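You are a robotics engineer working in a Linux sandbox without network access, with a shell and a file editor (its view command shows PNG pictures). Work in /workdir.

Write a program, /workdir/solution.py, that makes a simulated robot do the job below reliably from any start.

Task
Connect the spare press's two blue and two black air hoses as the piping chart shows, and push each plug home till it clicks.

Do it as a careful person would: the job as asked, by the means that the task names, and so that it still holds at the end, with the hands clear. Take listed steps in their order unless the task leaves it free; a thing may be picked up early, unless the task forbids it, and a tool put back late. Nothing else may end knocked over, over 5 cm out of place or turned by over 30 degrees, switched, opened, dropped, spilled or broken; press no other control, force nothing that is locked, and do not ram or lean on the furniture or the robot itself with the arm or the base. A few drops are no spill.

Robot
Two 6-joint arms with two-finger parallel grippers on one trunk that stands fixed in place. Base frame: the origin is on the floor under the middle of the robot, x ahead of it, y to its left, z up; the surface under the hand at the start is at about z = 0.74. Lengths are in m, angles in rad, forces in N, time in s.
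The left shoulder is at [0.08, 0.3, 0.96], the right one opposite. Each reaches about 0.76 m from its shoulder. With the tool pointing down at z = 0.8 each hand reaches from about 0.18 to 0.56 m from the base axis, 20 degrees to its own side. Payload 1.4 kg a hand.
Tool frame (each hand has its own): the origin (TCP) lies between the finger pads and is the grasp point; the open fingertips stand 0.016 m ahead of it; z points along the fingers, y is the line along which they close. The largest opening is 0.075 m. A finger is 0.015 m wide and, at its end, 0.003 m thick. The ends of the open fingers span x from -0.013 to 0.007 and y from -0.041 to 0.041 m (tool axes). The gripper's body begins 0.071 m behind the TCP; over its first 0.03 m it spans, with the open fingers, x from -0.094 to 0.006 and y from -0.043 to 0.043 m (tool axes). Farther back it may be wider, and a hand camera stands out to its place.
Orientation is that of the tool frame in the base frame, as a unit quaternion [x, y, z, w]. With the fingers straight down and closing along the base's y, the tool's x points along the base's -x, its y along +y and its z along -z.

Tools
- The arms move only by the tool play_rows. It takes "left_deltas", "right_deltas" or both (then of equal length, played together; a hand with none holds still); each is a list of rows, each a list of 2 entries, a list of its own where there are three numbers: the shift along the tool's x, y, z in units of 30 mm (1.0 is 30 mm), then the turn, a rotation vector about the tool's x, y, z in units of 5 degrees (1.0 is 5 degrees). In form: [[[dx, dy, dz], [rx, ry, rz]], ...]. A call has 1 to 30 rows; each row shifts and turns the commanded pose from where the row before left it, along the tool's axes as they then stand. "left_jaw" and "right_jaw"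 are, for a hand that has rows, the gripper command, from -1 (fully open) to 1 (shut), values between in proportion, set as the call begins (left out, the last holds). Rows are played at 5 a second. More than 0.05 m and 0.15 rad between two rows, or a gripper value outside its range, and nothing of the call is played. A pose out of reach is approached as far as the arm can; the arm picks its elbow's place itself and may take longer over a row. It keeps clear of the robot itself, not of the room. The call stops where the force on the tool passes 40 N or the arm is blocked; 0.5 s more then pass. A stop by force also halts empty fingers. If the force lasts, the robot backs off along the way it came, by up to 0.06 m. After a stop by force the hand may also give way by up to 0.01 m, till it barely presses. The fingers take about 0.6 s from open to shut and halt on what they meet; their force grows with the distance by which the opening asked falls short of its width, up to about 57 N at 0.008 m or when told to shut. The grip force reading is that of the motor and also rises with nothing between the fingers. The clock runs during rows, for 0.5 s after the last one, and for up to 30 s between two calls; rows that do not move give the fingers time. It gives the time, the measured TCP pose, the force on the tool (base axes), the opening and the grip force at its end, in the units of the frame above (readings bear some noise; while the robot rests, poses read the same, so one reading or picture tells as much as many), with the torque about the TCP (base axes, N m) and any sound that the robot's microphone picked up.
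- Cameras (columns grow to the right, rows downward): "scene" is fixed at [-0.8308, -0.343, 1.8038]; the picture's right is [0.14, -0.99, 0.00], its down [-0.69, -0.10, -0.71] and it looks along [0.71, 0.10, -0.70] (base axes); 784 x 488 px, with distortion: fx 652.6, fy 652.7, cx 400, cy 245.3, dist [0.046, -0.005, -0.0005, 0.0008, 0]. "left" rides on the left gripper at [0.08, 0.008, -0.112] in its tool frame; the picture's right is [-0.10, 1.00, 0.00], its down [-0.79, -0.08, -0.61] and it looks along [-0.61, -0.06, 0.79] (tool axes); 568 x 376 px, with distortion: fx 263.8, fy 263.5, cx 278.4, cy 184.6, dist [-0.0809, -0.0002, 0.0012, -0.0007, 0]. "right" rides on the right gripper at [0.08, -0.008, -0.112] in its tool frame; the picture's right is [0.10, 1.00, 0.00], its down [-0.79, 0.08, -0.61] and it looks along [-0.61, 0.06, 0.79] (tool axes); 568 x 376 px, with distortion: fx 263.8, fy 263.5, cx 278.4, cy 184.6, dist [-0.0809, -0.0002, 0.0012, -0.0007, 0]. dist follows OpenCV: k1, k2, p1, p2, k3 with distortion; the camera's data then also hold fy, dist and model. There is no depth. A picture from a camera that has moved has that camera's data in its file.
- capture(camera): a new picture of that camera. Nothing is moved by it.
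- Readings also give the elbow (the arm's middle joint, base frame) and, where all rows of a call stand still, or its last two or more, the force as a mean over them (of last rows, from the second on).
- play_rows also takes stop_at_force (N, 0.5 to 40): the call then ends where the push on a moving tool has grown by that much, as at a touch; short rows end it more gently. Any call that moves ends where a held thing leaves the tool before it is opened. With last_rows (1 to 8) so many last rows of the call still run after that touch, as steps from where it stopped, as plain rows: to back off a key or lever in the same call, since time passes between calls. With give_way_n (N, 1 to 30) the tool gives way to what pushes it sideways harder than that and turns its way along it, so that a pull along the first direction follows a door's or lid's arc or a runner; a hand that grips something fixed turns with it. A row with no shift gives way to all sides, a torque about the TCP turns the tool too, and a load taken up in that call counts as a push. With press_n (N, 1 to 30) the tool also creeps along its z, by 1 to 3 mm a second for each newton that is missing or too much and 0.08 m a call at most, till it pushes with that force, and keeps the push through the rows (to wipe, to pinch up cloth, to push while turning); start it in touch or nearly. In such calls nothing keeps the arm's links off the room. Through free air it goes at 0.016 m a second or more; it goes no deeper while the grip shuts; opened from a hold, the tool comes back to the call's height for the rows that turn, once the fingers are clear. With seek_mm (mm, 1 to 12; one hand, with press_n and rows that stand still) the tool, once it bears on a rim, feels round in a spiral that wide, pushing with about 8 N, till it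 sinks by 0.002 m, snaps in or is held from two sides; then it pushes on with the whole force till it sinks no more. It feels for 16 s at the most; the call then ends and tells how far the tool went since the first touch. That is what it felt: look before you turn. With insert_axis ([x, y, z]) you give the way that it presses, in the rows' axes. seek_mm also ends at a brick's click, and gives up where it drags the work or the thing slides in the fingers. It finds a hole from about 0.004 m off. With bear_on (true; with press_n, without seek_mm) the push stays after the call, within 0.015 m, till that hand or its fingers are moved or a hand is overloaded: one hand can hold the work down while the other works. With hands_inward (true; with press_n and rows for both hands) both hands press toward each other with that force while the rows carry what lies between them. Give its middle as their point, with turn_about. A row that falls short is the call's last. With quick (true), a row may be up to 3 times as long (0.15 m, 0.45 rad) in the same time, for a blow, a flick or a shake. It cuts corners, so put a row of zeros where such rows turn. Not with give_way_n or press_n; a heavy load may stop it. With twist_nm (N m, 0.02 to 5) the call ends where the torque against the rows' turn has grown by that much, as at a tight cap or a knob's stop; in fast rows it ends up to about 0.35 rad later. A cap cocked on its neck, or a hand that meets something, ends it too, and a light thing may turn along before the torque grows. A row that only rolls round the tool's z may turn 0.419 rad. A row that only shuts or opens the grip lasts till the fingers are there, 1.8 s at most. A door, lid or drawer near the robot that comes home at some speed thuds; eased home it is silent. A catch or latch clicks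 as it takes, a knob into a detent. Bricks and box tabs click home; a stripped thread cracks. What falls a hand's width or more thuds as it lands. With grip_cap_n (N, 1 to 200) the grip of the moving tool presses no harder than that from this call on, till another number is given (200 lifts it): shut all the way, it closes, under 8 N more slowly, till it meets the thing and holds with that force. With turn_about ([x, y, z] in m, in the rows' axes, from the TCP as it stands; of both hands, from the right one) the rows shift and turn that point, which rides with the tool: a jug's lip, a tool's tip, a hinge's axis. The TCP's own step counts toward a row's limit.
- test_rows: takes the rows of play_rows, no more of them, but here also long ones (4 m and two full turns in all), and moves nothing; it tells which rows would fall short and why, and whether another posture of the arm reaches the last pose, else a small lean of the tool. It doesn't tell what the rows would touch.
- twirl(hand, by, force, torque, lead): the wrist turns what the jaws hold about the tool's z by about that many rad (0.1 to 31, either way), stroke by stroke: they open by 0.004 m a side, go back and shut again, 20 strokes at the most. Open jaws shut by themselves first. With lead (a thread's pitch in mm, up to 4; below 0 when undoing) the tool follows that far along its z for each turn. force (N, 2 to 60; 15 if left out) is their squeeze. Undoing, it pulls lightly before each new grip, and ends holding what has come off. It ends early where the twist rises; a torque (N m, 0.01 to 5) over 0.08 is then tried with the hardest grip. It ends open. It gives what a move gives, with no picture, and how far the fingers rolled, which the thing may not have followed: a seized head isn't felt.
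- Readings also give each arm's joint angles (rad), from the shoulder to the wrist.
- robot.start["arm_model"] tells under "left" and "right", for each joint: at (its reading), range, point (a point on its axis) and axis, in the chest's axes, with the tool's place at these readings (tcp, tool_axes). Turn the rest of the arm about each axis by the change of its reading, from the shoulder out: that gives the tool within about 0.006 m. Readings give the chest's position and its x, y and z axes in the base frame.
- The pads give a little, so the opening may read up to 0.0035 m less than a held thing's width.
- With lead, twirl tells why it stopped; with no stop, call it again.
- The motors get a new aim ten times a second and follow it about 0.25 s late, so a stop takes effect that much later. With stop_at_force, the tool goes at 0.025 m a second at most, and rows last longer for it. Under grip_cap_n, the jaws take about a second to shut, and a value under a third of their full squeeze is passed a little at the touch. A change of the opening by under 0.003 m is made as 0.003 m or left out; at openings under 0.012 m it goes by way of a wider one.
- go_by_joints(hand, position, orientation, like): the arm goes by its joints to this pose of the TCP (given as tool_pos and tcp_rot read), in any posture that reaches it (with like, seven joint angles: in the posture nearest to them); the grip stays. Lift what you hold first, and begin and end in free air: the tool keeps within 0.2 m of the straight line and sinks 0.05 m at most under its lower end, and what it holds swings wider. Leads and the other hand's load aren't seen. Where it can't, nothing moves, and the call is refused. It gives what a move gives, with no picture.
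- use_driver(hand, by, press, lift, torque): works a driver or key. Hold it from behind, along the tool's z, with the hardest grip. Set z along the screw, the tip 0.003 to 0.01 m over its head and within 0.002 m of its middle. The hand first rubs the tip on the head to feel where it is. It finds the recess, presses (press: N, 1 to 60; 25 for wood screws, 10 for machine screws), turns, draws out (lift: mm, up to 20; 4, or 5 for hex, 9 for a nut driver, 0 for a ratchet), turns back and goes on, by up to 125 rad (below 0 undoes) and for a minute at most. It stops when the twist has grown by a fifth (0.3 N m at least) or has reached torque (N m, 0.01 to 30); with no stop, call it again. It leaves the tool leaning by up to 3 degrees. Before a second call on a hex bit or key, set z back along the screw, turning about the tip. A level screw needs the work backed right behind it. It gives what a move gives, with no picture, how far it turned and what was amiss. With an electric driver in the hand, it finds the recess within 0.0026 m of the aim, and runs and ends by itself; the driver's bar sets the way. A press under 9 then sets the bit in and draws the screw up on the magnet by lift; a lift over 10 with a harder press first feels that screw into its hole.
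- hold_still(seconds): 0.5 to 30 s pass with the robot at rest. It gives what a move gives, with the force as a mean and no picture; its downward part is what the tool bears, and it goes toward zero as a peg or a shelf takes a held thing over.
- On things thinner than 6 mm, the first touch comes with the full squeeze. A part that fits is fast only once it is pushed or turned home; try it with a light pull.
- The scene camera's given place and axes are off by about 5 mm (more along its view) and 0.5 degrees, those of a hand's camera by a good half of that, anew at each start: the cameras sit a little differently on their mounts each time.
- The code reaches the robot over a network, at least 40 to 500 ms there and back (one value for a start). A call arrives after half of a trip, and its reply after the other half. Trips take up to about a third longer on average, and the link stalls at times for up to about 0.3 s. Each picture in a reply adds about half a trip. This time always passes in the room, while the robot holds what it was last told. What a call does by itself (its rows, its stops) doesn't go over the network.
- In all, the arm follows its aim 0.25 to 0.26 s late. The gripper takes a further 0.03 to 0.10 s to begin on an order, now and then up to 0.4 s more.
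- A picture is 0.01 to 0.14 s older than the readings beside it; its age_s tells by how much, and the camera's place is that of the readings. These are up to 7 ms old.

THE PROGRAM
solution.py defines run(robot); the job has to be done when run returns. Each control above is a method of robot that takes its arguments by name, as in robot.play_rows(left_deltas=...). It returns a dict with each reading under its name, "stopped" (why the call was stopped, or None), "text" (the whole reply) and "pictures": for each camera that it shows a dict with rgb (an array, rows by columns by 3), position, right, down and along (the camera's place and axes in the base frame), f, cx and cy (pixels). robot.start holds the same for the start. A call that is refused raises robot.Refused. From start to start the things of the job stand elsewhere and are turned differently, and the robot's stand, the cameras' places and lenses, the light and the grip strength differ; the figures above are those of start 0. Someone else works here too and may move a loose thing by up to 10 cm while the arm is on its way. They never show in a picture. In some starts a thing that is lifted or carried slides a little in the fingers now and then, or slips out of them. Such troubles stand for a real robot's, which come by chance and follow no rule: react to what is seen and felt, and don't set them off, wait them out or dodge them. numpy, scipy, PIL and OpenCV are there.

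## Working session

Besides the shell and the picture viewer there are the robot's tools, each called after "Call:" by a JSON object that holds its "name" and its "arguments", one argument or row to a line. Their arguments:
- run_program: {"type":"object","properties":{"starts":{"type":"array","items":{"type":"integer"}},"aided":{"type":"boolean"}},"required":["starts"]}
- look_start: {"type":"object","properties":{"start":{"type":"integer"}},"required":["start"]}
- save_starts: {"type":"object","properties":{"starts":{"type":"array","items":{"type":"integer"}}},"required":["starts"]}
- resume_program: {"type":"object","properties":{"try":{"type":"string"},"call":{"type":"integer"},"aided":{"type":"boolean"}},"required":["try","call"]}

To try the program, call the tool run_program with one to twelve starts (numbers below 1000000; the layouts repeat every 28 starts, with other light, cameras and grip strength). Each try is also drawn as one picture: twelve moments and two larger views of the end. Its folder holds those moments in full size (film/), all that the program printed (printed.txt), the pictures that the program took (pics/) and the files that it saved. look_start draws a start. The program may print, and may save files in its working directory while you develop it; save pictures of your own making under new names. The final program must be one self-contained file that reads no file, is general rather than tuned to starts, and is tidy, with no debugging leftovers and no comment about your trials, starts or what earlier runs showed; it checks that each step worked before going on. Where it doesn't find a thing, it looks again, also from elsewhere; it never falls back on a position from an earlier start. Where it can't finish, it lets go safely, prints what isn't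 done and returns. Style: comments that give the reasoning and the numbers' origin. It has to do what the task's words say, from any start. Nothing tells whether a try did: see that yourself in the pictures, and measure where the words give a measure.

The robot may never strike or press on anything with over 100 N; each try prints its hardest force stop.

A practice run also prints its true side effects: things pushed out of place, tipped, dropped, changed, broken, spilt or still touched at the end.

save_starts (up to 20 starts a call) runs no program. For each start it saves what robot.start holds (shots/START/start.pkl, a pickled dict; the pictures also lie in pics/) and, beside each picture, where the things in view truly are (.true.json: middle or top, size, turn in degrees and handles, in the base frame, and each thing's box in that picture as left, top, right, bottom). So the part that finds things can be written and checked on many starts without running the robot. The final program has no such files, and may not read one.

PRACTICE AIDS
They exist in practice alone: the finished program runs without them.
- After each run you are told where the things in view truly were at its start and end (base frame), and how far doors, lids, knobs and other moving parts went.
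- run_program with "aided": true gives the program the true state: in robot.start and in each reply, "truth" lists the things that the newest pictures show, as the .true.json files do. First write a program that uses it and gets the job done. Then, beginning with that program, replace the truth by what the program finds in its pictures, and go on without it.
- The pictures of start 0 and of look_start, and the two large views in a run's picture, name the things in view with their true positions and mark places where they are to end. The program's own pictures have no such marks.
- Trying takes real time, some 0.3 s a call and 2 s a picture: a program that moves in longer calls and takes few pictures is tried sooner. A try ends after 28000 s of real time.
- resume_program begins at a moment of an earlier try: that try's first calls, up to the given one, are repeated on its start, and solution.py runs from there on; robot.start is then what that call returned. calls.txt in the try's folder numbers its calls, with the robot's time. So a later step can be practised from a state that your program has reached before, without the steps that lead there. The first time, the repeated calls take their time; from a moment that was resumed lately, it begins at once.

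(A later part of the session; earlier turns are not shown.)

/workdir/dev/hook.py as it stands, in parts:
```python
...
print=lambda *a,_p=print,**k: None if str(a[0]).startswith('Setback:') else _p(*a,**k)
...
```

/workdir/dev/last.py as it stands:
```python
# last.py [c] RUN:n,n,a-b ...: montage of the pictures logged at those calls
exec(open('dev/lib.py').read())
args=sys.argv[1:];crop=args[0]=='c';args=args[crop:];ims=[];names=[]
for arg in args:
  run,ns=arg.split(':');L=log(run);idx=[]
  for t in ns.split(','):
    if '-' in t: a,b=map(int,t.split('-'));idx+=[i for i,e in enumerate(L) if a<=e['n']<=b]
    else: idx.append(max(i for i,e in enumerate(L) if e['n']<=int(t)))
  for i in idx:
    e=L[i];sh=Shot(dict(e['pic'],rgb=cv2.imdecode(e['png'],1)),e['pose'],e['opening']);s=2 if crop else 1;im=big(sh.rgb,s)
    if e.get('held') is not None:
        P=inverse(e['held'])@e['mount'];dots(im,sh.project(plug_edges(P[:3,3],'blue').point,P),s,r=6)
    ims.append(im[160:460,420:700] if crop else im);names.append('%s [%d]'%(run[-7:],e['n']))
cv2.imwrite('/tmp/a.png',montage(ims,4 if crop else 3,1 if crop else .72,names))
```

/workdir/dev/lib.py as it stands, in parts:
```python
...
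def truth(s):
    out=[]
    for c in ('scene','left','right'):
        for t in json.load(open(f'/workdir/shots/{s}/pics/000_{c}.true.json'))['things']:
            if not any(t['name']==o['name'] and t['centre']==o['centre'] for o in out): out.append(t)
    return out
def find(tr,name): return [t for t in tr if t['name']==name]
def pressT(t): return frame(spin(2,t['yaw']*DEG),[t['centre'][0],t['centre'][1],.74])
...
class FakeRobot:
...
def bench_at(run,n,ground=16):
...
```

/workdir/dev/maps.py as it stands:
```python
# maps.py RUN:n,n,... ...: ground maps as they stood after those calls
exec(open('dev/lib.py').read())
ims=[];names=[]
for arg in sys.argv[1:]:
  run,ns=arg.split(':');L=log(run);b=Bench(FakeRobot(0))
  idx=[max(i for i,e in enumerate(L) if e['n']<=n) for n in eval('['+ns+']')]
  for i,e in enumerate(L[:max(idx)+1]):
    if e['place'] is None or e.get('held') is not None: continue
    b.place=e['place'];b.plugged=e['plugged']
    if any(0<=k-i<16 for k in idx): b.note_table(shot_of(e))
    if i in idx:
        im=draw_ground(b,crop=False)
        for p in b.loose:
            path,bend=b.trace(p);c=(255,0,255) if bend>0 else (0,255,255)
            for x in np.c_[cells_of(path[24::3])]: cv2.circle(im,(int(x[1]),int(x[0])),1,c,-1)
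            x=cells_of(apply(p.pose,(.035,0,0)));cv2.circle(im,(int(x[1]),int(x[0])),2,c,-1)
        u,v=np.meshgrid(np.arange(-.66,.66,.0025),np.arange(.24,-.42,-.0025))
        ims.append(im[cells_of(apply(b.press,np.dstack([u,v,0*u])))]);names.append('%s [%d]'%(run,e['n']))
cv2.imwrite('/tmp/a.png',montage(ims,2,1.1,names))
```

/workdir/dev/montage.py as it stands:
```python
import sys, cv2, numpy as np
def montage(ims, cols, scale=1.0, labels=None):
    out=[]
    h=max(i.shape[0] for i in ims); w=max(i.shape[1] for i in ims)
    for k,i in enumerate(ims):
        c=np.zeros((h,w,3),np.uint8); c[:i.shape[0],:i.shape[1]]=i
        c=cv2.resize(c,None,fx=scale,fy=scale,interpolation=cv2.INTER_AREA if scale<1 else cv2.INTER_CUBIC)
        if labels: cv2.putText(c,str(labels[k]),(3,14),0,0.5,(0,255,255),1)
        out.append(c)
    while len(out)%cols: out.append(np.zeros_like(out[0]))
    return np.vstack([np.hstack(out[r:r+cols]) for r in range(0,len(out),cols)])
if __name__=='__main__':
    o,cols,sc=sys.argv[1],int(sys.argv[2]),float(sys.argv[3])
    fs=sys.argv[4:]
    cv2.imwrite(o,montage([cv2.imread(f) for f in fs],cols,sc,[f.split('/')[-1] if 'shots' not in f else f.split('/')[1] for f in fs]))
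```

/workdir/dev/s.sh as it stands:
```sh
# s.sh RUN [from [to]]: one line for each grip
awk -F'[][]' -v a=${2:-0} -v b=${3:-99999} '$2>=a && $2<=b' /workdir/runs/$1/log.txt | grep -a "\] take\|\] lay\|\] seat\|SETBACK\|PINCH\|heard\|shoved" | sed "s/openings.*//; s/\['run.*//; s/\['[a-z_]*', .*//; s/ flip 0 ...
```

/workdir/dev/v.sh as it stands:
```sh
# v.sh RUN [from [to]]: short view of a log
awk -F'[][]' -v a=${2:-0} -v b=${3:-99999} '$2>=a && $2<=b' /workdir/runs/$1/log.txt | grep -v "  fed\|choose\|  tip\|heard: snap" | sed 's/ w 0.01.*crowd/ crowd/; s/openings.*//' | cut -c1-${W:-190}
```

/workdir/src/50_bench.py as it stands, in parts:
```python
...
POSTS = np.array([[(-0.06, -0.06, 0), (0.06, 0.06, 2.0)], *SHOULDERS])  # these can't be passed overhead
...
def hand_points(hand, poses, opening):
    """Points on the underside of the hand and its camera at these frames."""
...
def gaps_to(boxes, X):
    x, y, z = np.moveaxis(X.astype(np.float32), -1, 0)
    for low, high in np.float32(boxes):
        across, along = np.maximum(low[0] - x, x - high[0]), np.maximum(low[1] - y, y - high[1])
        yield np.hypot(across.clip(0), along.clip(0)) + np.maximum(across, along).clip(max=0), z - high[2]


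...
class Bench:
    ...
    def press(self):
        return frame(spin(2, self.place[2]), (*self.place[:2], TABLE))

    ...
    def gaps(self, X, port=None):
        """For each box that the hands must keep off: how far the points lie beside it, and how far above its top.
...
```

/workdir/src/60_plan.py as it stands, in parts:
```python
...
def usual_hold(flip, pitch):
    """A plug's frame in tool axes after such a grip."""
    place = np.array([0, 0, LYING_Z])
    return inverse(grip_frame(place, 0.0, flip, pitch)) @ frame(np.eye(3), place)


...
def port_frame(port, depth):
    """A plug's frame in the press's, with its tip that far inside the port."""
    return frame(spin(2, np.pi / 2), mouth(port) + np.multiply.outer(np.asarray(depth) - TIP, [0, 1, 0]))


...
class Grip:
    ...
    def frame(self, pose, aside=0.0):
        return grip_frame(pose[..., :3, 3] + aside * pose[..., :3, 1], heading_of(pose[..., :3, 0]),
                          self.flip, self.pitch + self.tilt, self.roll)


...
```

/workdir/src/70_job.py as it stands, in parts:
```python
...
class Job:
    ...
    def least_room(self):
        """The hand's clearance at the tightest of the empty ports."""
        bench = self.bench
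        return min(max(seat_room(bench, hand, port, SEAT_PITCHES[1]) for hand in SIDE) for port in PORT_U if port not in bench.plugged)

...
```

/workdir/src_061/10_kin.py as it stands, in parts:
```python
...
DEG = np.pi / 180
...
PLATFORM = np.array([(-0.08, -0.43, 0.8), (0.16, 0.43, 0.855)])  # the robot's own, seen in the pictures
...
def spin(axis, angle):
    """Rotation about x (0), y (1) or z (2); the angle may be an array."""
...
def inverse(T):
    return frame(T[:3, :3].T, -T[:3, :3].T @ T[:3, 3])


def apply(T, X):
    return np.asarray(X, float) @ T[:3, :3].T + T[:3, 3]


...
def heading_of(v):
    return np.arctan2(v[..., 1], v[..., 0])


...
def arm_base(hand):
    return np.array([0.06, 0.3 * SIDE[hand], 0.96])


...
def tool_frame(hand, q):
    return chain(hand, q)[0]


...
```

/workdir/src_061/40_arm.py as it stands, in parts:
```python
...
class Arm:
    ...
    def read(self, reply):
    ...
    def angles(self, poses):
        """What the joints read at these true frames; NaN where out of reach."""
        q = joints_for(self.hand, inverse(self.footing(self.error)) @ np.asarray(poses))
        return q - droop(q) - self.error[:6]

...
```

```bash
cd /workdir; grep -E "shoved" runs/063_start97/log.txt | cut -c1-200; W=190 sh dev/v.sh 063_start97 790 1110 | cut -c1-190
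```

```text
[110] shoved RIGHT A 0.03 F 21.4835 moved [ 5.6  0.4 21.9] err [-0.3  2.8] room [13, 10, -10, -14, 9, 13, 13, 13]
[134] shoved LEFT A 0.0237 F 21.659 moved [ 2.2  1.7 33.3] err [ 1.2 -0.7] room [13, 13, -4, -6, 9, 13, 13, 13]
[158] shoved RIGHT A 0.0133 F 20.4581 moved [ 4.3 -0.5 41. ] err [-0.4  2. ] room [13, 13, -1, 3, 9, 13, 13, 13]
[790] scan u(-295,-125,37)0.0
[790] take blue (-295,-125,37) left flip 0 pitch 0 roll 0 crowd 0.00
[809]  held [-14.   -0.    9.1] tilt -2.6 true (0, 0.786) crowd 0.00 gt -2
[809] seat 1
[813]   duck (-96,-62,0) z 785 blu[  80 -152  777]^786 blu[-129 -166  777]^786 bla[  99 -171  782]^786 bla[ -66 -152  771]^785
[821]    > ["left hand out of reach, approached as far as the arm can: row 2 (row 2: the arm would meet the robot's body; short by 0.004 m and 0.017 rad)"]
[823]    > ["left hand out of reach, approached as far as the arm can: row 2 (row 2: the arm would meet the robot's body; short by 0.007 m and 0.017 rad)"]
[825]    > ["left hand out of reach, approached as far as the arm can: row 2 (row 2: the arm would meet the robot's body; short by 0.01 m and 0.035 rad)"]
[827]    > ["left hand out of reach, approached as far as the arm can: row 2 (row 2: the arm would meet the robot's body; short by 0.011 m and 0.035 rad)"]
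[829]    > ["left hand out of reach, approached as far as the arm can: row 2 (row 2: the arm would meet the robot's body; short by 0.005 m and 0.017 rad)"]
[831]    > ["left hand out of reach, approached as far as the arm can: row 2 (row 2: the arm would meet the robot's body; short by 0.005 m and 0.017 rad)"]
[833]    > ["left hand out of reach, approached as far as the arm can: row 2 (row 2: the arm would meet the robot's body; short by 0.007 m and 0.035 rad)"]
[835]    > ["left hand out of reach, approached as far as the arm can: row 2 (row 2: the arm would meet the robot's body; short by 0.009 m and 0.035 rad)"]
[837]    > ["left hand out of reach, approached as far as the arm can: row 2 (row 2: the arm would meet the robot's body; short by 0.007 m and 0.035 rad)"]
[839]    > ["left hand out of reach, approached as far as the arm can: row 2 (row 2: the arm would meet the robot's body; short by 0.007 m and 0.035 rad)"]
[841]    > ["left hand out of reach, approached as far as the arm can: row 2 (row 2: the arm would meet the robot's body; short by 0.009 m and 0.035 rad)"]
[843]    > ["left hand out of reach, approached as far as the arm can: row 2 (row 2: the arm would meet the robot's body; short by 0.007 m and 0.035 rad)"]
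[845]    > ["left hand out of reach, approached as far as the arm can: row 2 (row 2: the arm would meet the robot's body; short by 0.008 m and 0.035 rad)"]
[847]    > ["left hand out of reach, approached as far as the arm can: row 2 (row 2: the arm would meet the robot's body; short by 0.007 m and 0.035 rad)"]
[849]    > ["left hand out of reach, approached as far as the arm can: row 2 (row 2: the arm would meet the robot's body; short by 0.005 m and 0.017 rad)"]
[851]    > ["left hand out of reach, approached as far as the arm can: row 2 (row 2: the arm would meet the robot's body; short by 0.003 m and 0.017 rad)"]
[853]    > ["left hand out of reach, approached as far as the arm can: row 2 (row 2: the arm would meet the robot's body; short by 0.003 m and 0.017 rad)"]
[855]    > ["left hand out of reach, approached as far as the arm can: row 2 (row 2: the arm would meet the robot's body; short by 0.004 m and 0.017 rad)"]
[857]    > ["left hand out of reach, approached as far as the arm can: row 2 (row 2: the arm would meet the robot's body; short by 0.004 m and 0.017 rad)"]
[859]    > ["left hand out of reach, approached as far as the arm can: row 3 (row 3: the arm would meet the robot's body; short by 0.009 m and 0.035 rad)"]
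[861]    > ["left hand out of reach, approached as far as the arm can: row 2 (row 2: the arm would meet the robot's body; short by 0.007 m and 0.035 rad)"]
[863]    > ["left hand out of reach, approached as far as the arm can: row 2 (row 2: the arm would meet the robot's body; short by 0.007 m and 0.035 rad)"]
[865]    > ["left hand out of reach, approached as far as the arm can: row 2 (row 2: the arm would meet the robot's body; short by 0.006 m and 0.035 rad)"]
[867]    > ["left hand out of reach, approached as far as the arm can: row 2 (row 2: the arm would meet the robot's body; short by 0.007 m and 0.035 rad)"]
[871]    > ["left hand out of reach, approached as far as the arm can: row 1 (row 1: the arm would meet the robot's body; short by 0.006 m and 0.017 rad)"]
[873]    > ["left hand out of reach, approached as far as the arm can: row 2 (row 2: the arm would meet the robot's body; short by 0.008 m and 0.017 rad)"]
[875]    > ["left hand out of reach, approached as far as the arm can: row 2 (row 2: the arm would meet the robot's body; short by 0.009 m and 0.035 rad)"]
[877]    > ["left hand out of reach, approached as far as the arm can: row 2 (row 2: the arm would meet the robot's body; short by 0.009 m and 0.035 rad)"]
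[879]    > ["left hand out of reach, approached as far as the arm can: row 2 (row 2: the arm would meet the robot's body; short by 0.01 m and 0.035 rad)"]
[881]    > ["left hand out of reach, approached as far as the arm can: row 2 (row 2: the arm would meet the robot's body; short by 0.009 m and 0.035 rad)"]
[883]    > ["left hand out of reach, approached as far as the arm can: row 2 (row 2: the arm would meet the robot's body; short by 0.008 m and 0.035 rad)"]
[885]    > ["left hand out of reach, approached as far as the arm can: row 2 (row 2: the arm would meet the robot's body; short by 0.008 m and 0.035 rad)"]
[887]    > ["left hand out of reach, approached as far as the arm can: row 2 (row 2: the arm would meet the robot's body; short by 0.004 m and 0.017 rad)"]
[889]    > ["left hand out of reach, approached as far as the arm can: row 2 (row 2: the arm would meet the robot's body; short by 0.004 m and 0.017 rad)"]
[891]    > ["left hand out of reach, approached as far as the arm can: row 2 (row 2: the arm would meet the robot's body; short by 0.009 m and 0.035 rad)"]
[893]    > ["left hand out of reach, approached as far as the arm can: row 2 (row 2: the arm would meet the robot's body; short by 0.01 m and 0.035 rad)"]
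[895]    > ["left hand out of reach, approached as far as the arm can: row 2 (row 2: the arm would meet the robot's body; short by 0.011 m and 0.052 rad)"]
[897]    > ["left hand out of reach, approached as far as the arm can: row 2 (row 2: the arm would meet the robot's body; short by 0.008 m and 0.035 rad)"]
[900]    > ["left hand out of reach, approached as far as the arm can: row 1 (row 1: the arm would meet the robot's body; short by 0.009 m and 0.017 rad)"]
[902]    > ["left hand out of reach, approached as far as the arm can: row 2 (row 2: the arm would meet the robot's body; short by 0.011 m and 0.035 rad)"]
[904]    > ["left hand out of reach, approached as far as the arm can: row 2 (row 2: the arm would meet the robot's body; short by 0.007 m and 0.035 rad)"]
[906]    > ["left hand out of reach, approached as far as the arm can: row 2 (row 2: the arm would meet the robot's body; short by 0.006 m and 0.017 rad)"]
[908]    > ["left hand out of reach, approached as far as the arm can: row 2 (row 2: the arm would meet the robot's body; short by 0.004 m and 0.017 rad)"]
[910]    > ["left hand out of reach, approached as far as the arm can: row 2 (row 2: the arm would meet the robot's body; short by 0.004 m and 0.017 rad)"]
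[912]    > ["left hand out of reach, approached as far as the arm can: row 2 (row 2: the arm would meet the robot's body; short by 0.007 m and 0.035 rad)"]
[914]    > ["left hand out of reach, approached as far as the arm can: row 2 (row 2: the arm would meet the robot's body; short by 0.006 m and 0.017 rad)"]
[916]    > ["left hand out of reach, approached as far as the arm can: row 2 (row 2: the arm would meet the robot's body; short by 0.007 m and 0.035 rad)"]
[918]    > ["left hand out of reach, approached as far as the arm can: row 2 (row 2: the arm would meet the robot's body; short by 0.008 m and 0.035 rad)"]
[933]   pushes 4:7.0/-0^0.0 11:14.7/0^0.0 15:14.9/-0^-1.0 16:15.1/-1^-0.7 17:15.2/-1^-0.3 18:15.2/-1^0.1 20:12.9/1B^0.5 21:21.6/5B^-0.3
[937]    > ["left hand out of reach, approached as far as the arm can: row 2 (row 2: the arm would meet the robot's body; short by 0.005 m and 0.0 rad)"]
[939]    > ["left hand out of reach, approached as far as the arm can: row 1 (row 1: the arm would meet the robot's body; short by 0.006 m and 0.017 rad)"]
[939] SETBACK the plug does not go into port 1 ['work', 'step', 'end_hose', 'bring', 'seat'] 
[941]    > ["left hand out of reach, approached as far as the arm can: row 1 (row 1: the arm would meet the robot's body; short by 0.006 m and 0.017 rad)"]
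[941] lay (-320,-119,45) (False,)
[951]   touch True [  2.1 -10.8  15.9]
[954] room wanted (0.066, 0.0)
[970] scan u(-290,-109,93)0.4
[970] take blue (-290,-109,93) left flip 0 pitch 0 roll 0 crowd 0.37
[1031]  held [-13.   -0.6   8.3] tilt -18.7 true (-26, 0.789) crowd 0.04 gt -12
[1031] seat 1
[1032]   duck (-289,-108,77) z 787 blu[  81 -152  777]^786 blu[-194 -179  780]^808 bla[  99 -171  782]^786 bla[ -65 -153  772]^785
[1037]    > ["left hand out of reach, approached as far as the arm can: row 2 (row 2: the arm would meet the robot's body; short by 0.008 m and 0.017 rad)"]
[1039]    > ["left hand out of reach, approached as far as the arm can: row 1 (row 1: the arm would meet the robot's body; short by 0.004 m and 0.0 rad)"]
[1039] SETBACK the arm fell short ['bring', 'seat', 'approach', 'follow'] 
[1041] lay (-360,-159,59) (False,)
[1059] room wanted (0.066, 0.0)
[1080] scan u(-299,-135,106)0.5
[1080] take blue (-299,-135,106) left flip 0 pitch 0 roll 0 crowd 0.45
```

```bash
cd /workdir; sed -i 's/| *cut -c/| grep -v "out of reach" | cut -c/' dev/v.sh; cat dev/v.sh; awk -F'[][]' '$2>=813 && $2<=940' runs/063_start97/log.txt | grep -E "tip|fed" | cut -c1-120; python3 dev/last.py 063_start97:816,869,930,970 ; cat > dev/d8.py <<'E'
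exec(open('/workdir/dev/lib.py').read())
run,n,port,hand=sys.argv[1].split(':');job,b=bench_at(run,int(n),0);a=b.arms[hand]
print('err',a.error,'corner',apply(inverse(b.press),[(.16,.43,0),(.16,-.43,0)])*1e3)
def parts(pose):
    q=a.angles(pose);P=hand_points(hand,tool_frame(hand,q),.014)
    g=[np.linalg.norm(P-arm_base(hand),axis=-1)-.069]+[np.maximum(*x) for x in gaps_to([PLATFORM,*POSTS],P)]
    g=np.array(g);P2=hand_points(hand,pose,.014);h=np.array([np.maximum(*x) for x in b.gaps(P2,port)])
    return 'body '+' '.join('%d:%.0f(%d)'%(i,g[i].min()*1e3,g[i].argmin()) for i in range(len(g)) if g[i].min()<.02)+' true '+' '.join('%d:%.0f(%d)'%(i,h[i].min()*1e3,h[i].argmin()) for i in range(len(h)) if h[i].min()<.012)
for name,held in [('held',a.held)]+[(p,usual_hold(0,p*DEG)) for p in (12,6,0,-6,-12)]:
    if held is not None:
      for d in (-.005,0): print(name,d,(held[:3,3]*1e3).round(1),parts(b.press@port_frame(port,d)@inverse(held)))
E
python3 dev/d8.py 063_start97:869:1:left
```

```text
# v.sh RUN [from [to]]: short view of a log
awk -F'[][]' -v a=${2:-0} -v b=${3:-99999} '$2>=a && $2<=b' /workdir/runs/$1/log.txt | grep -v "  fed\|choose\|  tip\|heard: snap" | sed 's/ w 0.01.*crowd/ crowd/; s/openings.*//' | grep -v "out of reach" | cut -c1-${W:-190}
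[818]   tip [-2.7 -1.4 50.2] [ 1. -6.]   true [-14.3  -8.3  41.5] dir [-29. -27.] press [278. 473.]
[819]   tip [-3.7 -0.5 23.3] [ 1. -5.]   true [-14.3  -8.3  41.5] dir [-29. -27.] press [278. 473.]
[820]   tip [-3.8  1.   1.4] [ 0. -5.]   true [32.8  9.2  0.9] dir [-4. -0.] press [278. 473.]
[831]   tip [-5.6  3.4  2.3] [1. 1.]   true [32.8  9.2  0.9] dir [-4. -0.] press [278. 473.]
[843]   tip [-6.4  3.9  1.8] [1. 1.]   true [32.8  9.2  0.9] dir [-4. -0.] press [278. 473.]
[855]   tip [-6.3  3.6  1.5] [1. 1.]   true [32.8  9.2  0.9] dir [-4. -0.] press [278. 473.]
[869]   fed [-3.7  1.6  0.8]
[873]   tip [-5.1  3.4  1.6] [1. 2.]   true [32.8  9.2  0.9] dir [-4. -0.] press [278. 473.]
[885]   tip [-6.4  3.9  1.1] [1. 2.]   true [32.8  9.2  0.9] dir [-4. -0.] press [278. 473.]
[897]   tip [-5.2  3.   0.9] [1. 1.]   true [32.8  9.2  0.9] dir [-4. -0.] press [278. 473.]
[906]   tip [-5.5  3.3  0.7] [0. 1.]   true [32.8  9.2  0.9] dir [-4. -0.] press [278. 473.]
[924]   fed [-1.6  3.3 -0.9]
[925]   tip [-0.6  7.  -0.1] [0. 0.]   true [32.8  9.2  0.9] dir [-4. -0.] press [278. 473.]
[926]   tip [ 0.3 14.7  0.2] [1. 2.]   true [32.8  9.2  0.9] dir [-4. -0.] press [278. 473.]
[926]   tip [ 0.3 14.7  0.2] [1. 2.]   true [32.8  9.2  0.9] dir [-4. -0.] press [278. 473.]
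[927]   tip [ 0.2 14.9 -0.4] [1. 1.]   true [32.8  9.2  0.9] dir [-4. -0.] press [278. 473.]
[928]   tip [ 0.9 15.1 -0.7] [1. 1.]   true [32.8  9.2  0.9] dir [-4. -0.] press [278. 473.]
[929]   tip [ 1.  15.2 -0.8] [1. 1.]   true [32.8  9.2  0.9] dir [-4. -0.] press [278. 473.]
[930]   tip [ 1.  15.2 -0.7] [1. 1.]   true [32.8  9.2  0.9] dir [-4. -0.] press [278. 473.]
[931]   tip [-1.9 12.9  1.2] [0. 4.]   true [32.8  9.2  0.9] dir [-4. -0.] press [278. 473.]
[933]   tip [-1.2 16.1  5. ] [-1. -1.]   true [32.8  9.2  0.9] dir [-4. -0.] press [278. 473.]
err [ 0.0029 -0.0008 -0.0061  0.0461  0.0101 -0.046  -0.0017 -0.0028  0.0002  0.0133] corner [[ -53.6882 -111.1958 -740.    ]
 [ 549.5416 -724.1507 -740.    ]]
held -0.005 [-14.   -0.    9.1] body 1:9(100) 5:9(114) 6:3(119) true 0:9(100)
held 0 [-14.   -0.    9.1] body 1:13(100) 5:13(114) 6:3(119) true 0:9(100) 2:11(71)
12 -0.005 [-9.4  0.  12.2] body 1:9(100) 5:-0(114) 6:-10(119) true 0:8(100)
12 0 [-9.4  0.  12.2] body 1:9(100) 5:3(114) 6:-6(119) true 0:8(100)
6 -0.005 [-11.3   0.   10.8] body 1:10(100) 5:6(114) 6:-1(119) true 0:10(100)
6 0 [-11.3   0.   10.8] body 1:12(100) 5:10(114) 6:-1(119) true 0:10(100)
0 -0.005 [-13.   0.   9.] body 1:13(100) 5:14(114) 6:9(119) true 0:10(39)
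0 0 [-13.   0.   9.] body 1:18(100) 5:19(114) 6:9(119) true 2:9(32)
-6 -0.005 [-13.9   0.    8.2] body 1:14(0) 6:17(113) true 0:9(39) 2:11(33)
-6 0 [-13.9   0.    8.2] body 1:19(0) 6:18(119) true 2:6(32)
-12 -0.005 [-14.8   0.    7.1] body 1:13(0) true 0:7(39) 2:6(33)
-12 0 [-14.8   0.    7.1] body 1:18(0) true 0:11(39) 2:5(32)
```

View /tmp/a.png

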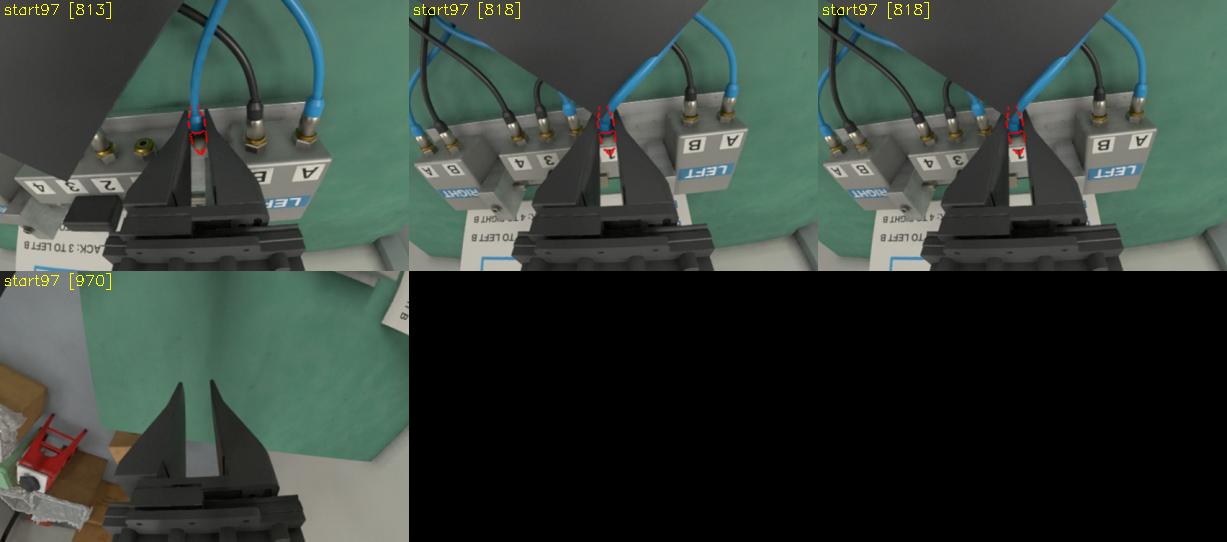

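```bash
cd /workdir; W=260 sh dev/v.sh 063_start130 112 430 | sed -E 's/\/-?[0-9]+B?\^-?0.0//g' | grep -v "room wanted" | cut -c1-240; python3 dev/maps.py 063_start130:36,89,136,203,330,440
```

```text
[112]    > ['stopped in row 1 (right hand): the held thing left the tool; the commanded pose is now the measured one']
[112] SETBACK stopped in row 1 (right hand): the held thing left the tool; the commanded pose is now the measured one ['prepare', 'free_hose', 'draw_out', 'follow'] 
[136] scan u(234,-148,-141)0.0 u(284,-108,-130)1.1 u(371,-219,-156)0.0 u(340,-233,-166)0.0 a(-441,-19,2)0.5 a(-402,-19,4)0.1 a(-354,-62,-8)0.1 a(-315,-74,-10)0.0
[136] take blue (234,-148,-141) right flip 0 pitch 24 roll -10 crowd 0.02
[154]  held [-7.1 -0.1 16.5] tilt 4.1 true (5, 0.787) crowd 0.07 gt 0
[154] lay (280,-16,-89) PULL 0.25
[182]   pushes 4:-16.9 9:-13.1 11:-11.7 12:-9.1 14:-4.8 15:-0.5 16:8.2 16:23.5 15:39.1 14:99.3 4:118.4 4:134.6 4:149.5 4:160.6 4:167.3 5:172.0 6:174.3/6^0
[191]   touch True [ 2.4  8.4 -4.4]
[201] scan u(286,-116,-130)0.0 u(358,-246,-162)0.1 u(289,135,-3)0.1 a(-444,-10,0)0.5 a(-405,-12,2)0.1 a(-358,-56,-10)0.1 a(-320,-69,-12)0.0
[219]   pushes 4:2.6 9:4.3 9:4.4 10:7.2 11:7.5 12:7.5 13:7.5 14:7.6 16:7.6 17:7.7 18:7.6 19:7.6 20:36.9
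[223] shoved RIGHT A 0.03 F 20.4657 moved [ 7.1 -6.2 22.2] err [ 8.5 16.7] room [13, 13, 13, 13, 13, 3, 10, 13]
[243]   pushes 4:1.3 9:2.2 9:2.5 10:2.7 11:5.8 11:6.0 12:6.1 13:6.1 14:6.2 15:6.2 16:6.2 17:6.2 19:6.2 20:15.2
[248] shoved RIGHT A 0.0134 F 19.7633 moved [ 8.6 -6.2 26.8] err [ 8.6 17.4] room [13, 13, 13, 13, 13, 11, 13, 13]
[256] scan u(305,96,-9)0.3 u(320,-296,-166)0.1 u(287,-305,-168)0.2 u(256,-137,-153)1.4 a(-369,-43,-14)0.5 a(-331,-59,-16)0.3 a(-409,10,-3)0.3 a(-449,16,-3)0.5
[256] take black (-331,-59,-16) right flip 0 pitch 12 roll 0 crowd 0.32
[275]  held [-12.6  -0.3  13.1] tilt 5.4 true (6, 0.784) crowd 0.00 gt 0
[275] seat LEFT B
[311]   pushes 4:5.0 11:12.1 15:7.5/0^-1.1 16:11.2/0^-1.2
[324] scan u(315,-302,-166)0.1 u(282,-311,-168)0.2 u(250,-143,-153)1.4 u(309,92,-9)0.0 a(-458,10,-5)0.3 a(-417,4,-7)0.2 a(-265,-143,45)0.0
[324] take black (-265,-143,45) right flip 0 pitch 12 roll 0 crowd 0.00
[344]  held [-8.3 -0.1 12.5] tilt 0.4 true (0, 0.785) crowd 0.00 gt 0
[344] seat 3
[345]   duck (-269,-139,44) z 785 blu[ 284 -200  744]^747 blu[249 -39 747]^752 bla[-435 -108  744]^747 bla[-144 -201  776]^791
[365]   pushes 4:6.0 11:10.7/1^-0.1 15:12.0/1^-1.4 16:16.3/2^-1.9
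[382] scan u(305,97,-7)0.3 u(290,-307,-168)0.3 u(322,-294,-164)0.2 u(257,-138,-153)1.4 a(-456,11,-1)0.5 a(-414,4,-3)0.5
[382] take blue (296,18,168) right flip 1 pitch 12 roll 0 crowd 0.07
[382]   PINCH 0.17
[397]   w 0.0043
[397] lay (-360,-250,0) (True,)
[430] scan u(-388,-209,29)0.9 u(-435,-256,170)0.7 u(234,-297,171)0.2 u(177,-288,162)0.2 a(-474,83,-17)0.4 a(-436,68,-19)0.3
[430] take blue (254,-121,-149) right flip 0 pitch 12 roll 0 crowd 0.29
[430]   PINCH 0.17
```

View /tmp/a.png

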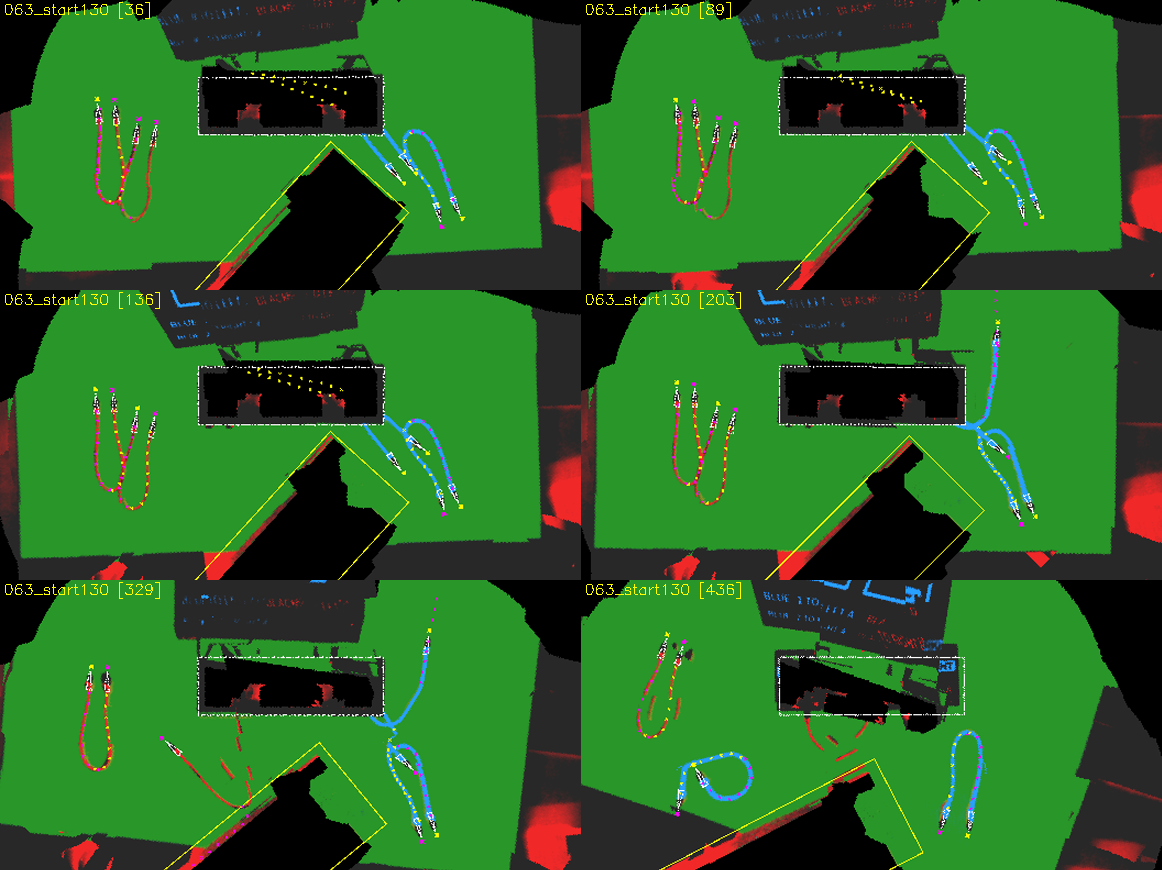

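```bash
cd /workdir; f(){ awk -F'[][]' -v a=$2 -v b=$3 '$2>=a && $2<=b' runs/$1/log.txt | grep -v "out of reach\|choose\|room wanted" | sed -E 's/ press \[.*//; s/openings.*//; s/[a-z]{3}\[[^]]*\]\^7[45][0-9]//g' | cut -c1-170; echo; }; f 063_start105 437 530; f 063_start109 674 740;  f 063_start111 786 860
```

```text
[437] scan u(-311,-94,-4)0.1 u(-345,-86,-5)0.3 u(308,-98,-32)0.0 a(488,151,-80)0.1 a(456,229,-37)0.0
[437] take blue (308,-98,-32) left flip 0 pitch 0 roll 0 crowd 0.00
[459]  held [-13.8  -0.2   9.2] tilt 3.8 true (5, 0.788) w 0.0123 crowd 0.06 gt 0
[459] seat 2
[464]   duck (95,-102,0) z 770 blu[ 153 -185  769]^786   bla[ -61 -164  779]^786
[467]   tip [ 0.7 -3.5 49.9] [-0.  1.]   true [ 1.3 -5.8 52.3] dir [1. 4.]
[469]   tip [-0.1 -2.4 25.8] [-0.  2.]   true [ 0.9 -4.5 27.6] dir [1. 5.]
[470]   tip [ 2.4 -7.8  0.3] [-1.  1.]   true [ 0.9 -4.5 27.6] dir [1. 5.]
[475]   tip [-2.1  1.1  2.2] [0. 1.]   true [-4.1 -0.9  1.9] dir [-6. -3.]
[478]   tip [ 0.2 -3.8  0.1] [ 0. -0.]   true [-4.1 -0.9  1.9] dir [-6. -3.]
[479]   fed [ 3.5 -3.9 -2.8]
[481]   tip [ 3.8 -7.7 -3.9] [-1. -1.]   true [-4.1 -0.9  1.9] dir [-6. -3.]
[485]   tip [-0.1 -5.1  0.3] [ 0. -0.]   true [-2.4 -6.4  0.5] dir [-6. -4.]
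[486]   fed [ 3.  -3.6 -3.4]
[488]   tip [ 3.3 -9.3 -2.8] [-1. -1.]   true [-2.4 -6.4  0.5] dir [-6. -4.]
[490]   tip [ 0.1 -5.1 -0.3] [ 0. -0.]   true [-2.4 -6.4  0.5] dir [-6. -4.]
[491]   fed [ 2.3 -4.2 -3. ]
[493]   tip [ 2.  -8.4 -2.2] [-1. -1.]   true [-2.4 -6.4  0.5] dir [-6. -4.]
[496]   tip [ 0.1 -4.2  1.9] [-0.  0.]   true [-2.4 -6.4  0.5] dir [-6. -4.]
[497]   fed [ 3.4 -4.3 -4.3]
[499]   tip [  3.4 -10.2  -1. ] [ 0. -1.]   true [-2.4 -6.4  0.5] dir [-6. -4.]
[503]   tip [-0.6 -2.4 -1.1] [0. 0.]   true [-2.4 -4.1 -1.1] dir [-6. -3.]
[507]   tip [-1.5 -3.2 -1.7] [-0.  0.]   true [-3.7 -4.5 -2.5] dir [-6. -4.]
[510]   tip [-0.2 -2.6 -2.6] [0. 0.]   true [-3.7 -4.5 -2.5] dir [-6. -4.]
[512]   fed [ 1.1 -2.8 -0.6]
[514]   tip [ 0.7  1.2 -2.5] [0. 0.]   true [-1.4 -0.1 -2.5] dir [-6. -4.]
[516]   tip [ 1.4  5.2 -0.8] [-0.  1.]   true [0.6 4.  1.2] dir [-3.  1.]
[517]   tip [ 1.4  5.2 -0.7] [-0.  1.]   true [0.6 4.  1.2] dir [-3.  1.]
[519]   tip [ 1.4  6.4 -0.5] [-0.  1.]   true [-0.1  5.3  1.2] dir [-4.  1.]
[521]   tip [ 1.5  6.6 -0.8] [0. 1.]   true [-0.1  5.3  1.2] dir [-4.  1.]
[523]   tip [ 1.6  6.5 -1. ] [-0.  1.]   true [0.2 5.3 0.6] dir [-3.  2.]
[525]   tip [ 1.5  6.7 -1.4] [-0.  1.]   true [0.2 5.3 1.3] dir [-3.  4.]
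[526]    > ['stopped in row 10 (left hand): the force on the tool passed its limit at 40 N (the readings are from after the stop); the commanded pose is now the me']
[527]   tip [1.8 3.3 3.1] [ 1. -6.]   true [-2.1  0.8  1.1] dir [-11. -14.]

[674] scan u(-296,-99,-39)0.1 u(-246,-157,-56)0.1
[674] take blue (-246,-157,-56) right flip 0 pitch 0 roll 0 crowd 0.08
[697]  held [-14.5  -0.1   9.1] tilt 4.6 true (6, 0.787) w 0.0122 crowd 0.00 gt 0
[697] seat LEFT A
[700]   tip [ -0.1 -10.5  49.2] [-1. -0.]   true [  0.6 -12.8  51.6] dir [2. 2.]
[702]   tip [ -1.6 -10.8  25.3] [1. 1.]   true [  0.8 -12.   26.6] dir [4. 2.]
[704]   tip [  0.9 -12.6  -0.6] [-0. -0.]   true [  2.1 -14.5   1.6] dir [3. 2.]
[708]   tip [-1.1 -5.3 -0.2] [-1. -0.]   true [ 0.3 -7.   2.6] dir [2. 2.]
[712]   tip [-0.9 -5.3 -0.2] [-0. -0.]   true [ 0.3 -7.   2.6] dir [2. 2.]
[716]   tip [ 0.8 -4.4 -0.4] [ 0. -0.]   true [ 2.3 -5.9  1.6] dir [3. 2.]
[721]   fed [-0.4  1.8 -0.8]
[723]   tip [-0.7  2.5 -0.1] [-0. -1.]   true [-0.5  1.6  1.2] dir [-1. -2.]
[725] SETBACK the press is not where it was ['bring', 'seat', 'try_bore', 'depth'] 
[725]   pushes 4:4.8/-0^0.0 11:9.6/-0^0.1
[728] SETBACK the plug does not go into port LEFT A ['work', 'step', 'begin_hose', 'bring', 'seat'] 
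[729] lay (-320,-79,-29) (False,)

[786] scan u(-307,-86,-22)0.5 u(-249,-119,-33)0.1 a(272,-99,-52)0.0
[786] take black (272,-99,-52) right flip 0 pitch 6 roll 0 crowd 0.00
[805]  held [-12.4  -0.1  11.4] tilt 4.5 true (5, 0.789) w 0.0125 crowd 0.00 gt 0
[805] seat 4
[810]   duck (96,-103,0) z 774 blu[  89 -149  773]^786  bla[ 153 -177  770]^786 bla[ -53 -159  770]^785
[813]   tip [ -1.1 -10.9  50.5] [-0. -0.]   true [  1.9 -14.3  57.7] dir [ 6. 14.]
[815]   SLID [ 0.   0.   0.  -1.   0.  -0.8]
[815]   tip [ -1.  -13.9  23.7] [ 0. -0.]   true [  1.9 -15.8  31.7] dir [ 6. 14.]
[817]   tip [ -0.7 -14.1  -0.2] [-0. -0.]   true [  2.6 -15.    7.7] dir [ 6. 14.]
[819]   tip [-0.3 -5.4  0.2] [-0. -0.]   true [ 3.4 -7.3  8.7] dir [ 6. 14.]
[823]   fed [-0.9  1.8 -0.7]
[825]   tip [-0.2  1.3 -1.1] [-0. -1.]   true [2.6 0.5 7.7] dir [ 6. 14.]
[827]   tip [-0.1  1.7 -1.8] [-0. -0.]   true [2.9 0.2 7.7] dir [ 7. 17.]
[827]   pushes 4:2.9/-0^0.0 11:4.4/-1^0.0
[831]   tip [ 0.5 -4.8 -3.2] [ 0. -0.]   true [ 3.7 -6.2  6.7] dir [ 7. 17.]
[835]   tip [-0.7 -3.8  0.8] [-0. -0.]   true [ 2.2 -6.2 10.7] dir [ 7. 17.]
[838]   tip [-0.  -3.9  0.3] [0. 0.]   true [ 3.7 -6.2  9.7] dir [ 7. 17.]
[842]   fed [-0.2  1.8 -0.4]
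[844]   tip [-0.7  2.1 -0.1] [-0. -1.]   true [ 2.3 -0.4  9.4] dir [ 7. 16.]
[846]   tip [-0.7  2.7 -1.2] [-0.  0.]   true [ 3.6 -0.2  9.7] dir [ 8. 20.]
[846]   pushes 4:3.4/0^-0.0 11:6.0/-1^-0.0
[850]   tip [-0.5 -4.6 -0.8] [ 0. -0.]   true [ 3.6 -7.3  9.7] dir [ 8. 20.]
[854]   tip [-0.2 -7.  -0.2] [ 0. -0.]   true [ 3.6 -8.7 10.7] dir [ 8. 20.]
[858]   tip [-0.2 -5.9 -0.7] [-0. -0.]   true [ 3.6 -8.7  9.7] dir [ 8. 20.]
```

```bash
cd /workdir; cat > dev/d7.py <<'E'
exec(open('/workdir/dev/lib.py').read())
for s in map(int,sys.argv[1:]):
    job=Job(FakeRobot(s));b=job.bench;P=pressT(find(truth(s),'spare press')[0]);b.place=np.r_[P[:2,3],heading_of(P[:3,0])];b.chart=b.press
    print('layout',s,'rows left, cols right 0..96 step 12')
    for l in range(0,97,12):
        o=[]
        for r in range(0,97,12):
            m=b.chart@frame(spin(2,(r-l)/360),(0,(l+r)/2e3,0));b.place=np.r_[m[:2,3],heading_of(m[:3,0])]
            o.append('%4d'%round(max(job.least_room()*1e3,-99)) if l+r<=132 else '   .')
        print('%3d'%l,*o)
E
python3 dev/d7.py 9 11 13 21 > /tmp/a.txt; python3 dev/d7.py 1 20 16 27 > /tmp/b.txt; paste /tmp/a.txt /tmp/b.txt
```

```text
layout 9 rows left, cols right 0..96 step 12	layout 1 rows left, cols right 0..96 step 12
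  0  -30  -21  -17  -10  -12   -6    0    3    3	  0  -13   -9   -7   -3   -3   -3   -3   -3   -3
 12  -21  -21  -12   -8   -3   -5    2    5   10	 12   -7   -4   -3   -3   -3   -3   -2    0   -3
 24  -17  -14  -12   -2   -3    2    2    5   11	 24   -2    2    2    2    2    0   -2    2    2
 36  -15   -7   -7   -2    2    2    3    5   12	 36   -1    5    5    4    2    2    2    2    5
 48  -13   -5    2    0    5    3    4   10    .	 48   10   10   13   11    8    6    5    5    .
 60  -13   -3    2    2    5    9   12    .    .	 60   11   13   13   13   13   13   13    .    .
 72   -4   -3    3    4   12   13    .    .    .	 72   12   13   13   13   13   13    .    .    .
 84    0    3    7   12   13    .    .    .    .	 84   13   13   13   13   13    .    .    .    .
 96    2    7   12   13    .    .    .    .    .	 96   13   13   13   13    .    .    .    .    .
layout 11 rows left, cols right 0..96 step 12	layout 20 rows left, cols right 0..96 step 12
  0  -21  -18   -9   -5   -3   -2    3    5   12	  0  -20  -11   -9   -4   -3   -2    8   13   13
 12  -13  -14   -8   -2    0    2    5    6   13	 12  -17  -13   -3    1    2    7   10   13   13
 24  -13   -5   -7    2    2    2    5    7   13	 24   -9   -7   -6    2    4    9   13   13   13
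 36   -9   -3    2    2    5    2    8   12   13	 36   -6   -3    3    4    8   13   13   13   13
 48   -9    1    2    5    7   12   13   13    .	 48   -5    4    8   11   13   13   13   13    .
 60   -5    1    2    7   13   13   13    .    .	 60   -4    2   12   13   13   13   13    .    .
 72    2    2   10   13   13   13    .    .    .	 72    4    6   11   13   13   13    .    .    .
 84    2   10   13   13   13    .    .    .    .	 84    2    5   13   13   13    .    .    .    .
 96    7   12   13   13    .    .    .    .    .	 96    2    5   12   13    .    .    .    .    .
layout 13 rows left, cols right 0..96 step 12	layout 16 rows left, cols right 0..96 step 12
  0  -29  -26  -17  -17  -13  -15   -6   -4   -2	  0  -14  -14  -11   -7   -5    6   10   11   13
 12  -20  -21  -17   -9   -8   -5   -6    3    2	 12  -10   -8   -8   -2    0    4   13   13   13
 24  -18  -11  -13   -8   -1    2    3    4    5	 24  -11   -6   -3    0    5    8   13   13   13
 36  -13  -10   -4   -5    1    5    9   12   13	 36  -11   -5   -3    2    4   10   13   13   13
 48  -13   -4   -1    2    2    5   10   13    .	 48  -12   -5   -3    0    2    6   13   13    .
 60   -8   -4    2    2    2    5   11    .    .	 60  -12   -6   -3   -3    2    5   13    .    .
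 72    1    0    5    5    5   11    .    .    .	 72  -12   -6   -3   -2    2    5    .    .    .
 84    1    2    6   10   13    .    .    .    .	 84  -13   -3    0    2    2    .    .    .    .
 96    3    4   11   13    .    .    .    .    .	 96  -16   -4   -3    2    .    .    .    .    .
layout 21 rows left, cols right 0..96 step 12	layout 27 rows left, cols right 0..96 step 12
  0  -21  -15  -16   -6   -3    0    0    5    7	  0  -16   -8    1    2    2    3   13   13   13
 12  -17  -11   -9   -6    2    2    2    5    9	 12  -19   -6   -1    2    2    4   13   13   13
 24  -17   -9   -1   -2    3    2    2    5   10	 24  -16  -10   -2    3    5    7   13   13   13
 36  -16   -7   -1    2    5    5    7   11   13	 36  -12   -9   -2    2    5    8   13   13   13
 48   -7   -7    2    2    7   12   13   13    .	 48  -12   -3   -3    1    2    9   13   13    .
 60   -4    0    3    7   10   13   13    .    .	 60  -13   -5   -1    1    2    8   13    .    .
 72    0    3    8   13   13   13    .    .    .	 72  -16   -4    2    2    2    7    .    .    .
 84    4    5   13   13   13    .    .    .    .	 84  -14   -6    4    4    5    .    .    .    .
 96    6   12   13   13    .    .    .    .    .	 96  -11   -7    3    5    .    .    .    .    .
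```

```bash
cd /workdir; sh dev/s.sh 063_start104 | uniq -f1 | cut -c1-150 | head -24; W=330 sh dev/v.sh 063_start104 56 80 | sed -E 's/\/-?[0-9]+B?\^-?0.0//g'; W=330 sh dev/v.sh 063_start132 34 165 | sed -E 's/\/-?[0-9]+B?\^-?0.0//g' | grep -v "room w"; python3 dev/maps.py 063_start104:110,990,1070 063_start132:103,164,340
```

```text
[36] take blue (277,-168,-163) right p24 roll 10 c1.26 | lay (280,36,-90) PULL 0.22 | !! a pose is out of reach  | lay (399,-160,-150) low
[134] shoved LEFT A 0.03 F 19.2042
[160] shoved RIGHT A 0.03 F 19.6588
[185] shoved LEFT A 0.0205 F 21.4398
[193] take black (-317,-56,13) right p12 c0.07 | seat LEFT B | snap
[262] take black (-270,-143,48) right p0 c0.11 | seat 3 | snap
[325] take blue (318,-30,-82) right p12 c0.27 | PINCH 0.17 | lay (-309,-167,29) 
[371] take blue (278,-184,-161) right p12 c0.55 | PINCH 0.17 | lay (319,-290,0) 
[414] take blue (368,-118,-18) right p12 c0.19 | seat RIGHT A | snap
[469] take blue (342,-153,-52) right p12 c0.07 | seat 2 | snap
[535] take black (-373,-271,65) right p12 c0.00 | PINCH 0.17 | lay (279,-250,0) 
[586] take black (333,-89,-22) right p12 c0.00 | seat RIGHT B | snap
[664] take black (302,-148,-57) right p6 c0.02 | seat 4 | snap
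[721] take blue (-328,-151,24) right p12 c0.15 | PINCH 0.164 | lay (-396,-248,14) 
[760] take blue (-303,-247,14) right p0 c0.15 | PINCH 0.164 | lay (-243,-122,29) 
[800] take blue (-319,-153,58) right p12 c0.34 | PINCH 0.17 | lay (-394,-254,14) 
[839] take blue (-404,-259,26) right p12 c0.09 | PINCH 0.17 | lay (-268,-148,45) 
[882] take blue (-265,-146,58) right p12 c0.15 | PINCH 0.17 | lay (-394,-254,14) 
[926] take blue (-405,-247,28) right p12 c0.43 | PINCH 0.17 | lay (-268,-148,45) 
[968] take blue (-261,-154,66) right p12 c0.04 | PINCH 0.17 | lay (-394,-254,14) 
[1007] take blue (-329,-100,-31) right p12 c0.36 | seat LEFT A | snap
[1070] take blue (-188,-123,45) right p12 c0.70 | !! there is no room for the hand 
[1099] take blue (-151,-171,40) right p-10 c0.00 | PINCH 0.068 | lay (-301,-194,59) DRAG
[74]   pushes 4:36.5 4:67.9 4:97.2 4:121.0 4:132.5 4:136.8 5:141.3 6:145.9 7:149.3 9:157.0 9:165.9 9:178.8 9:186.3 9:194.0 10:200.9 10:206.7 11:212.4 12:289.6
[76] lay (399,-160,-150) (False,)
[34] scan u(242,-183,-165)0.1 u(280,-172,-165)1.1 u(241,-339,174)0.1 a(-452,-40,22)0.3 a(-359,-1,14)0.0 a(-414,-26,18)0.2 a(-320,3,11)0.3
[34] take blue (280,-172,-165) right flip 0 pitch 24 roll 10 crowd 1.08
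[50]   touch True [-0.4 -2.  -3.1]
[66]  held [-5.1 -0.3 15.6] tilt -0.4 true (1, 0.787) crowd 1.10 gt 0
[66] lay (280,-6,-90) PULL 0.22
[84]   pushes 4:29.2 4:61.5 4:92.2 4:119.7 4:133.9 4:140.2 5:144.3 6:149.7 7:157.8 7:164.4 8:174.3 8:185.3 8:191.6 8:199.2 9:206.8 9:210.6 11:220.0
[93]   touch True [ 1.6  6.9 -3.1]
[103] scan u(246,-336,179)0.2 u(244,-176,-163)0.1 u(381,-189,-133)0.2 u(210,-326,179)0.0 a(-322,0,11)0.3 a(-416,-30,18)0.2 a(-361,-4,14)0.0 a(-454,-43,22)0.3
[103] take blue (381,-189,-133) right flip 0 pitch 24 roll 10 crowd 0.16
[123]  held [-8.2  0.3 17.5] tilt -4.0 true (-4, 0.782) crowd 0.01 gt 0
[123] lay (280,-72,-90) PULL 0.25
[137]   pushes 4:26.5 4:60.7 4:96.4 4:131.1 4:164.0 4:191.0 4:205.8 4:211.8 5:215.3 6:218.1 8:220.6 9:226.9 10:292.0
[149]   touch True [-2.2 -3.8 -7.6]
[161] scan u(256,-170,146)1.5 u(249,-327,175)0.1 u(210,-325,173)0.1 a(-455,-47,23)0.3 a(-362,-7,15)0.0 a(-418,-33,19)0.2 a(-324,-2,12)0.3
```

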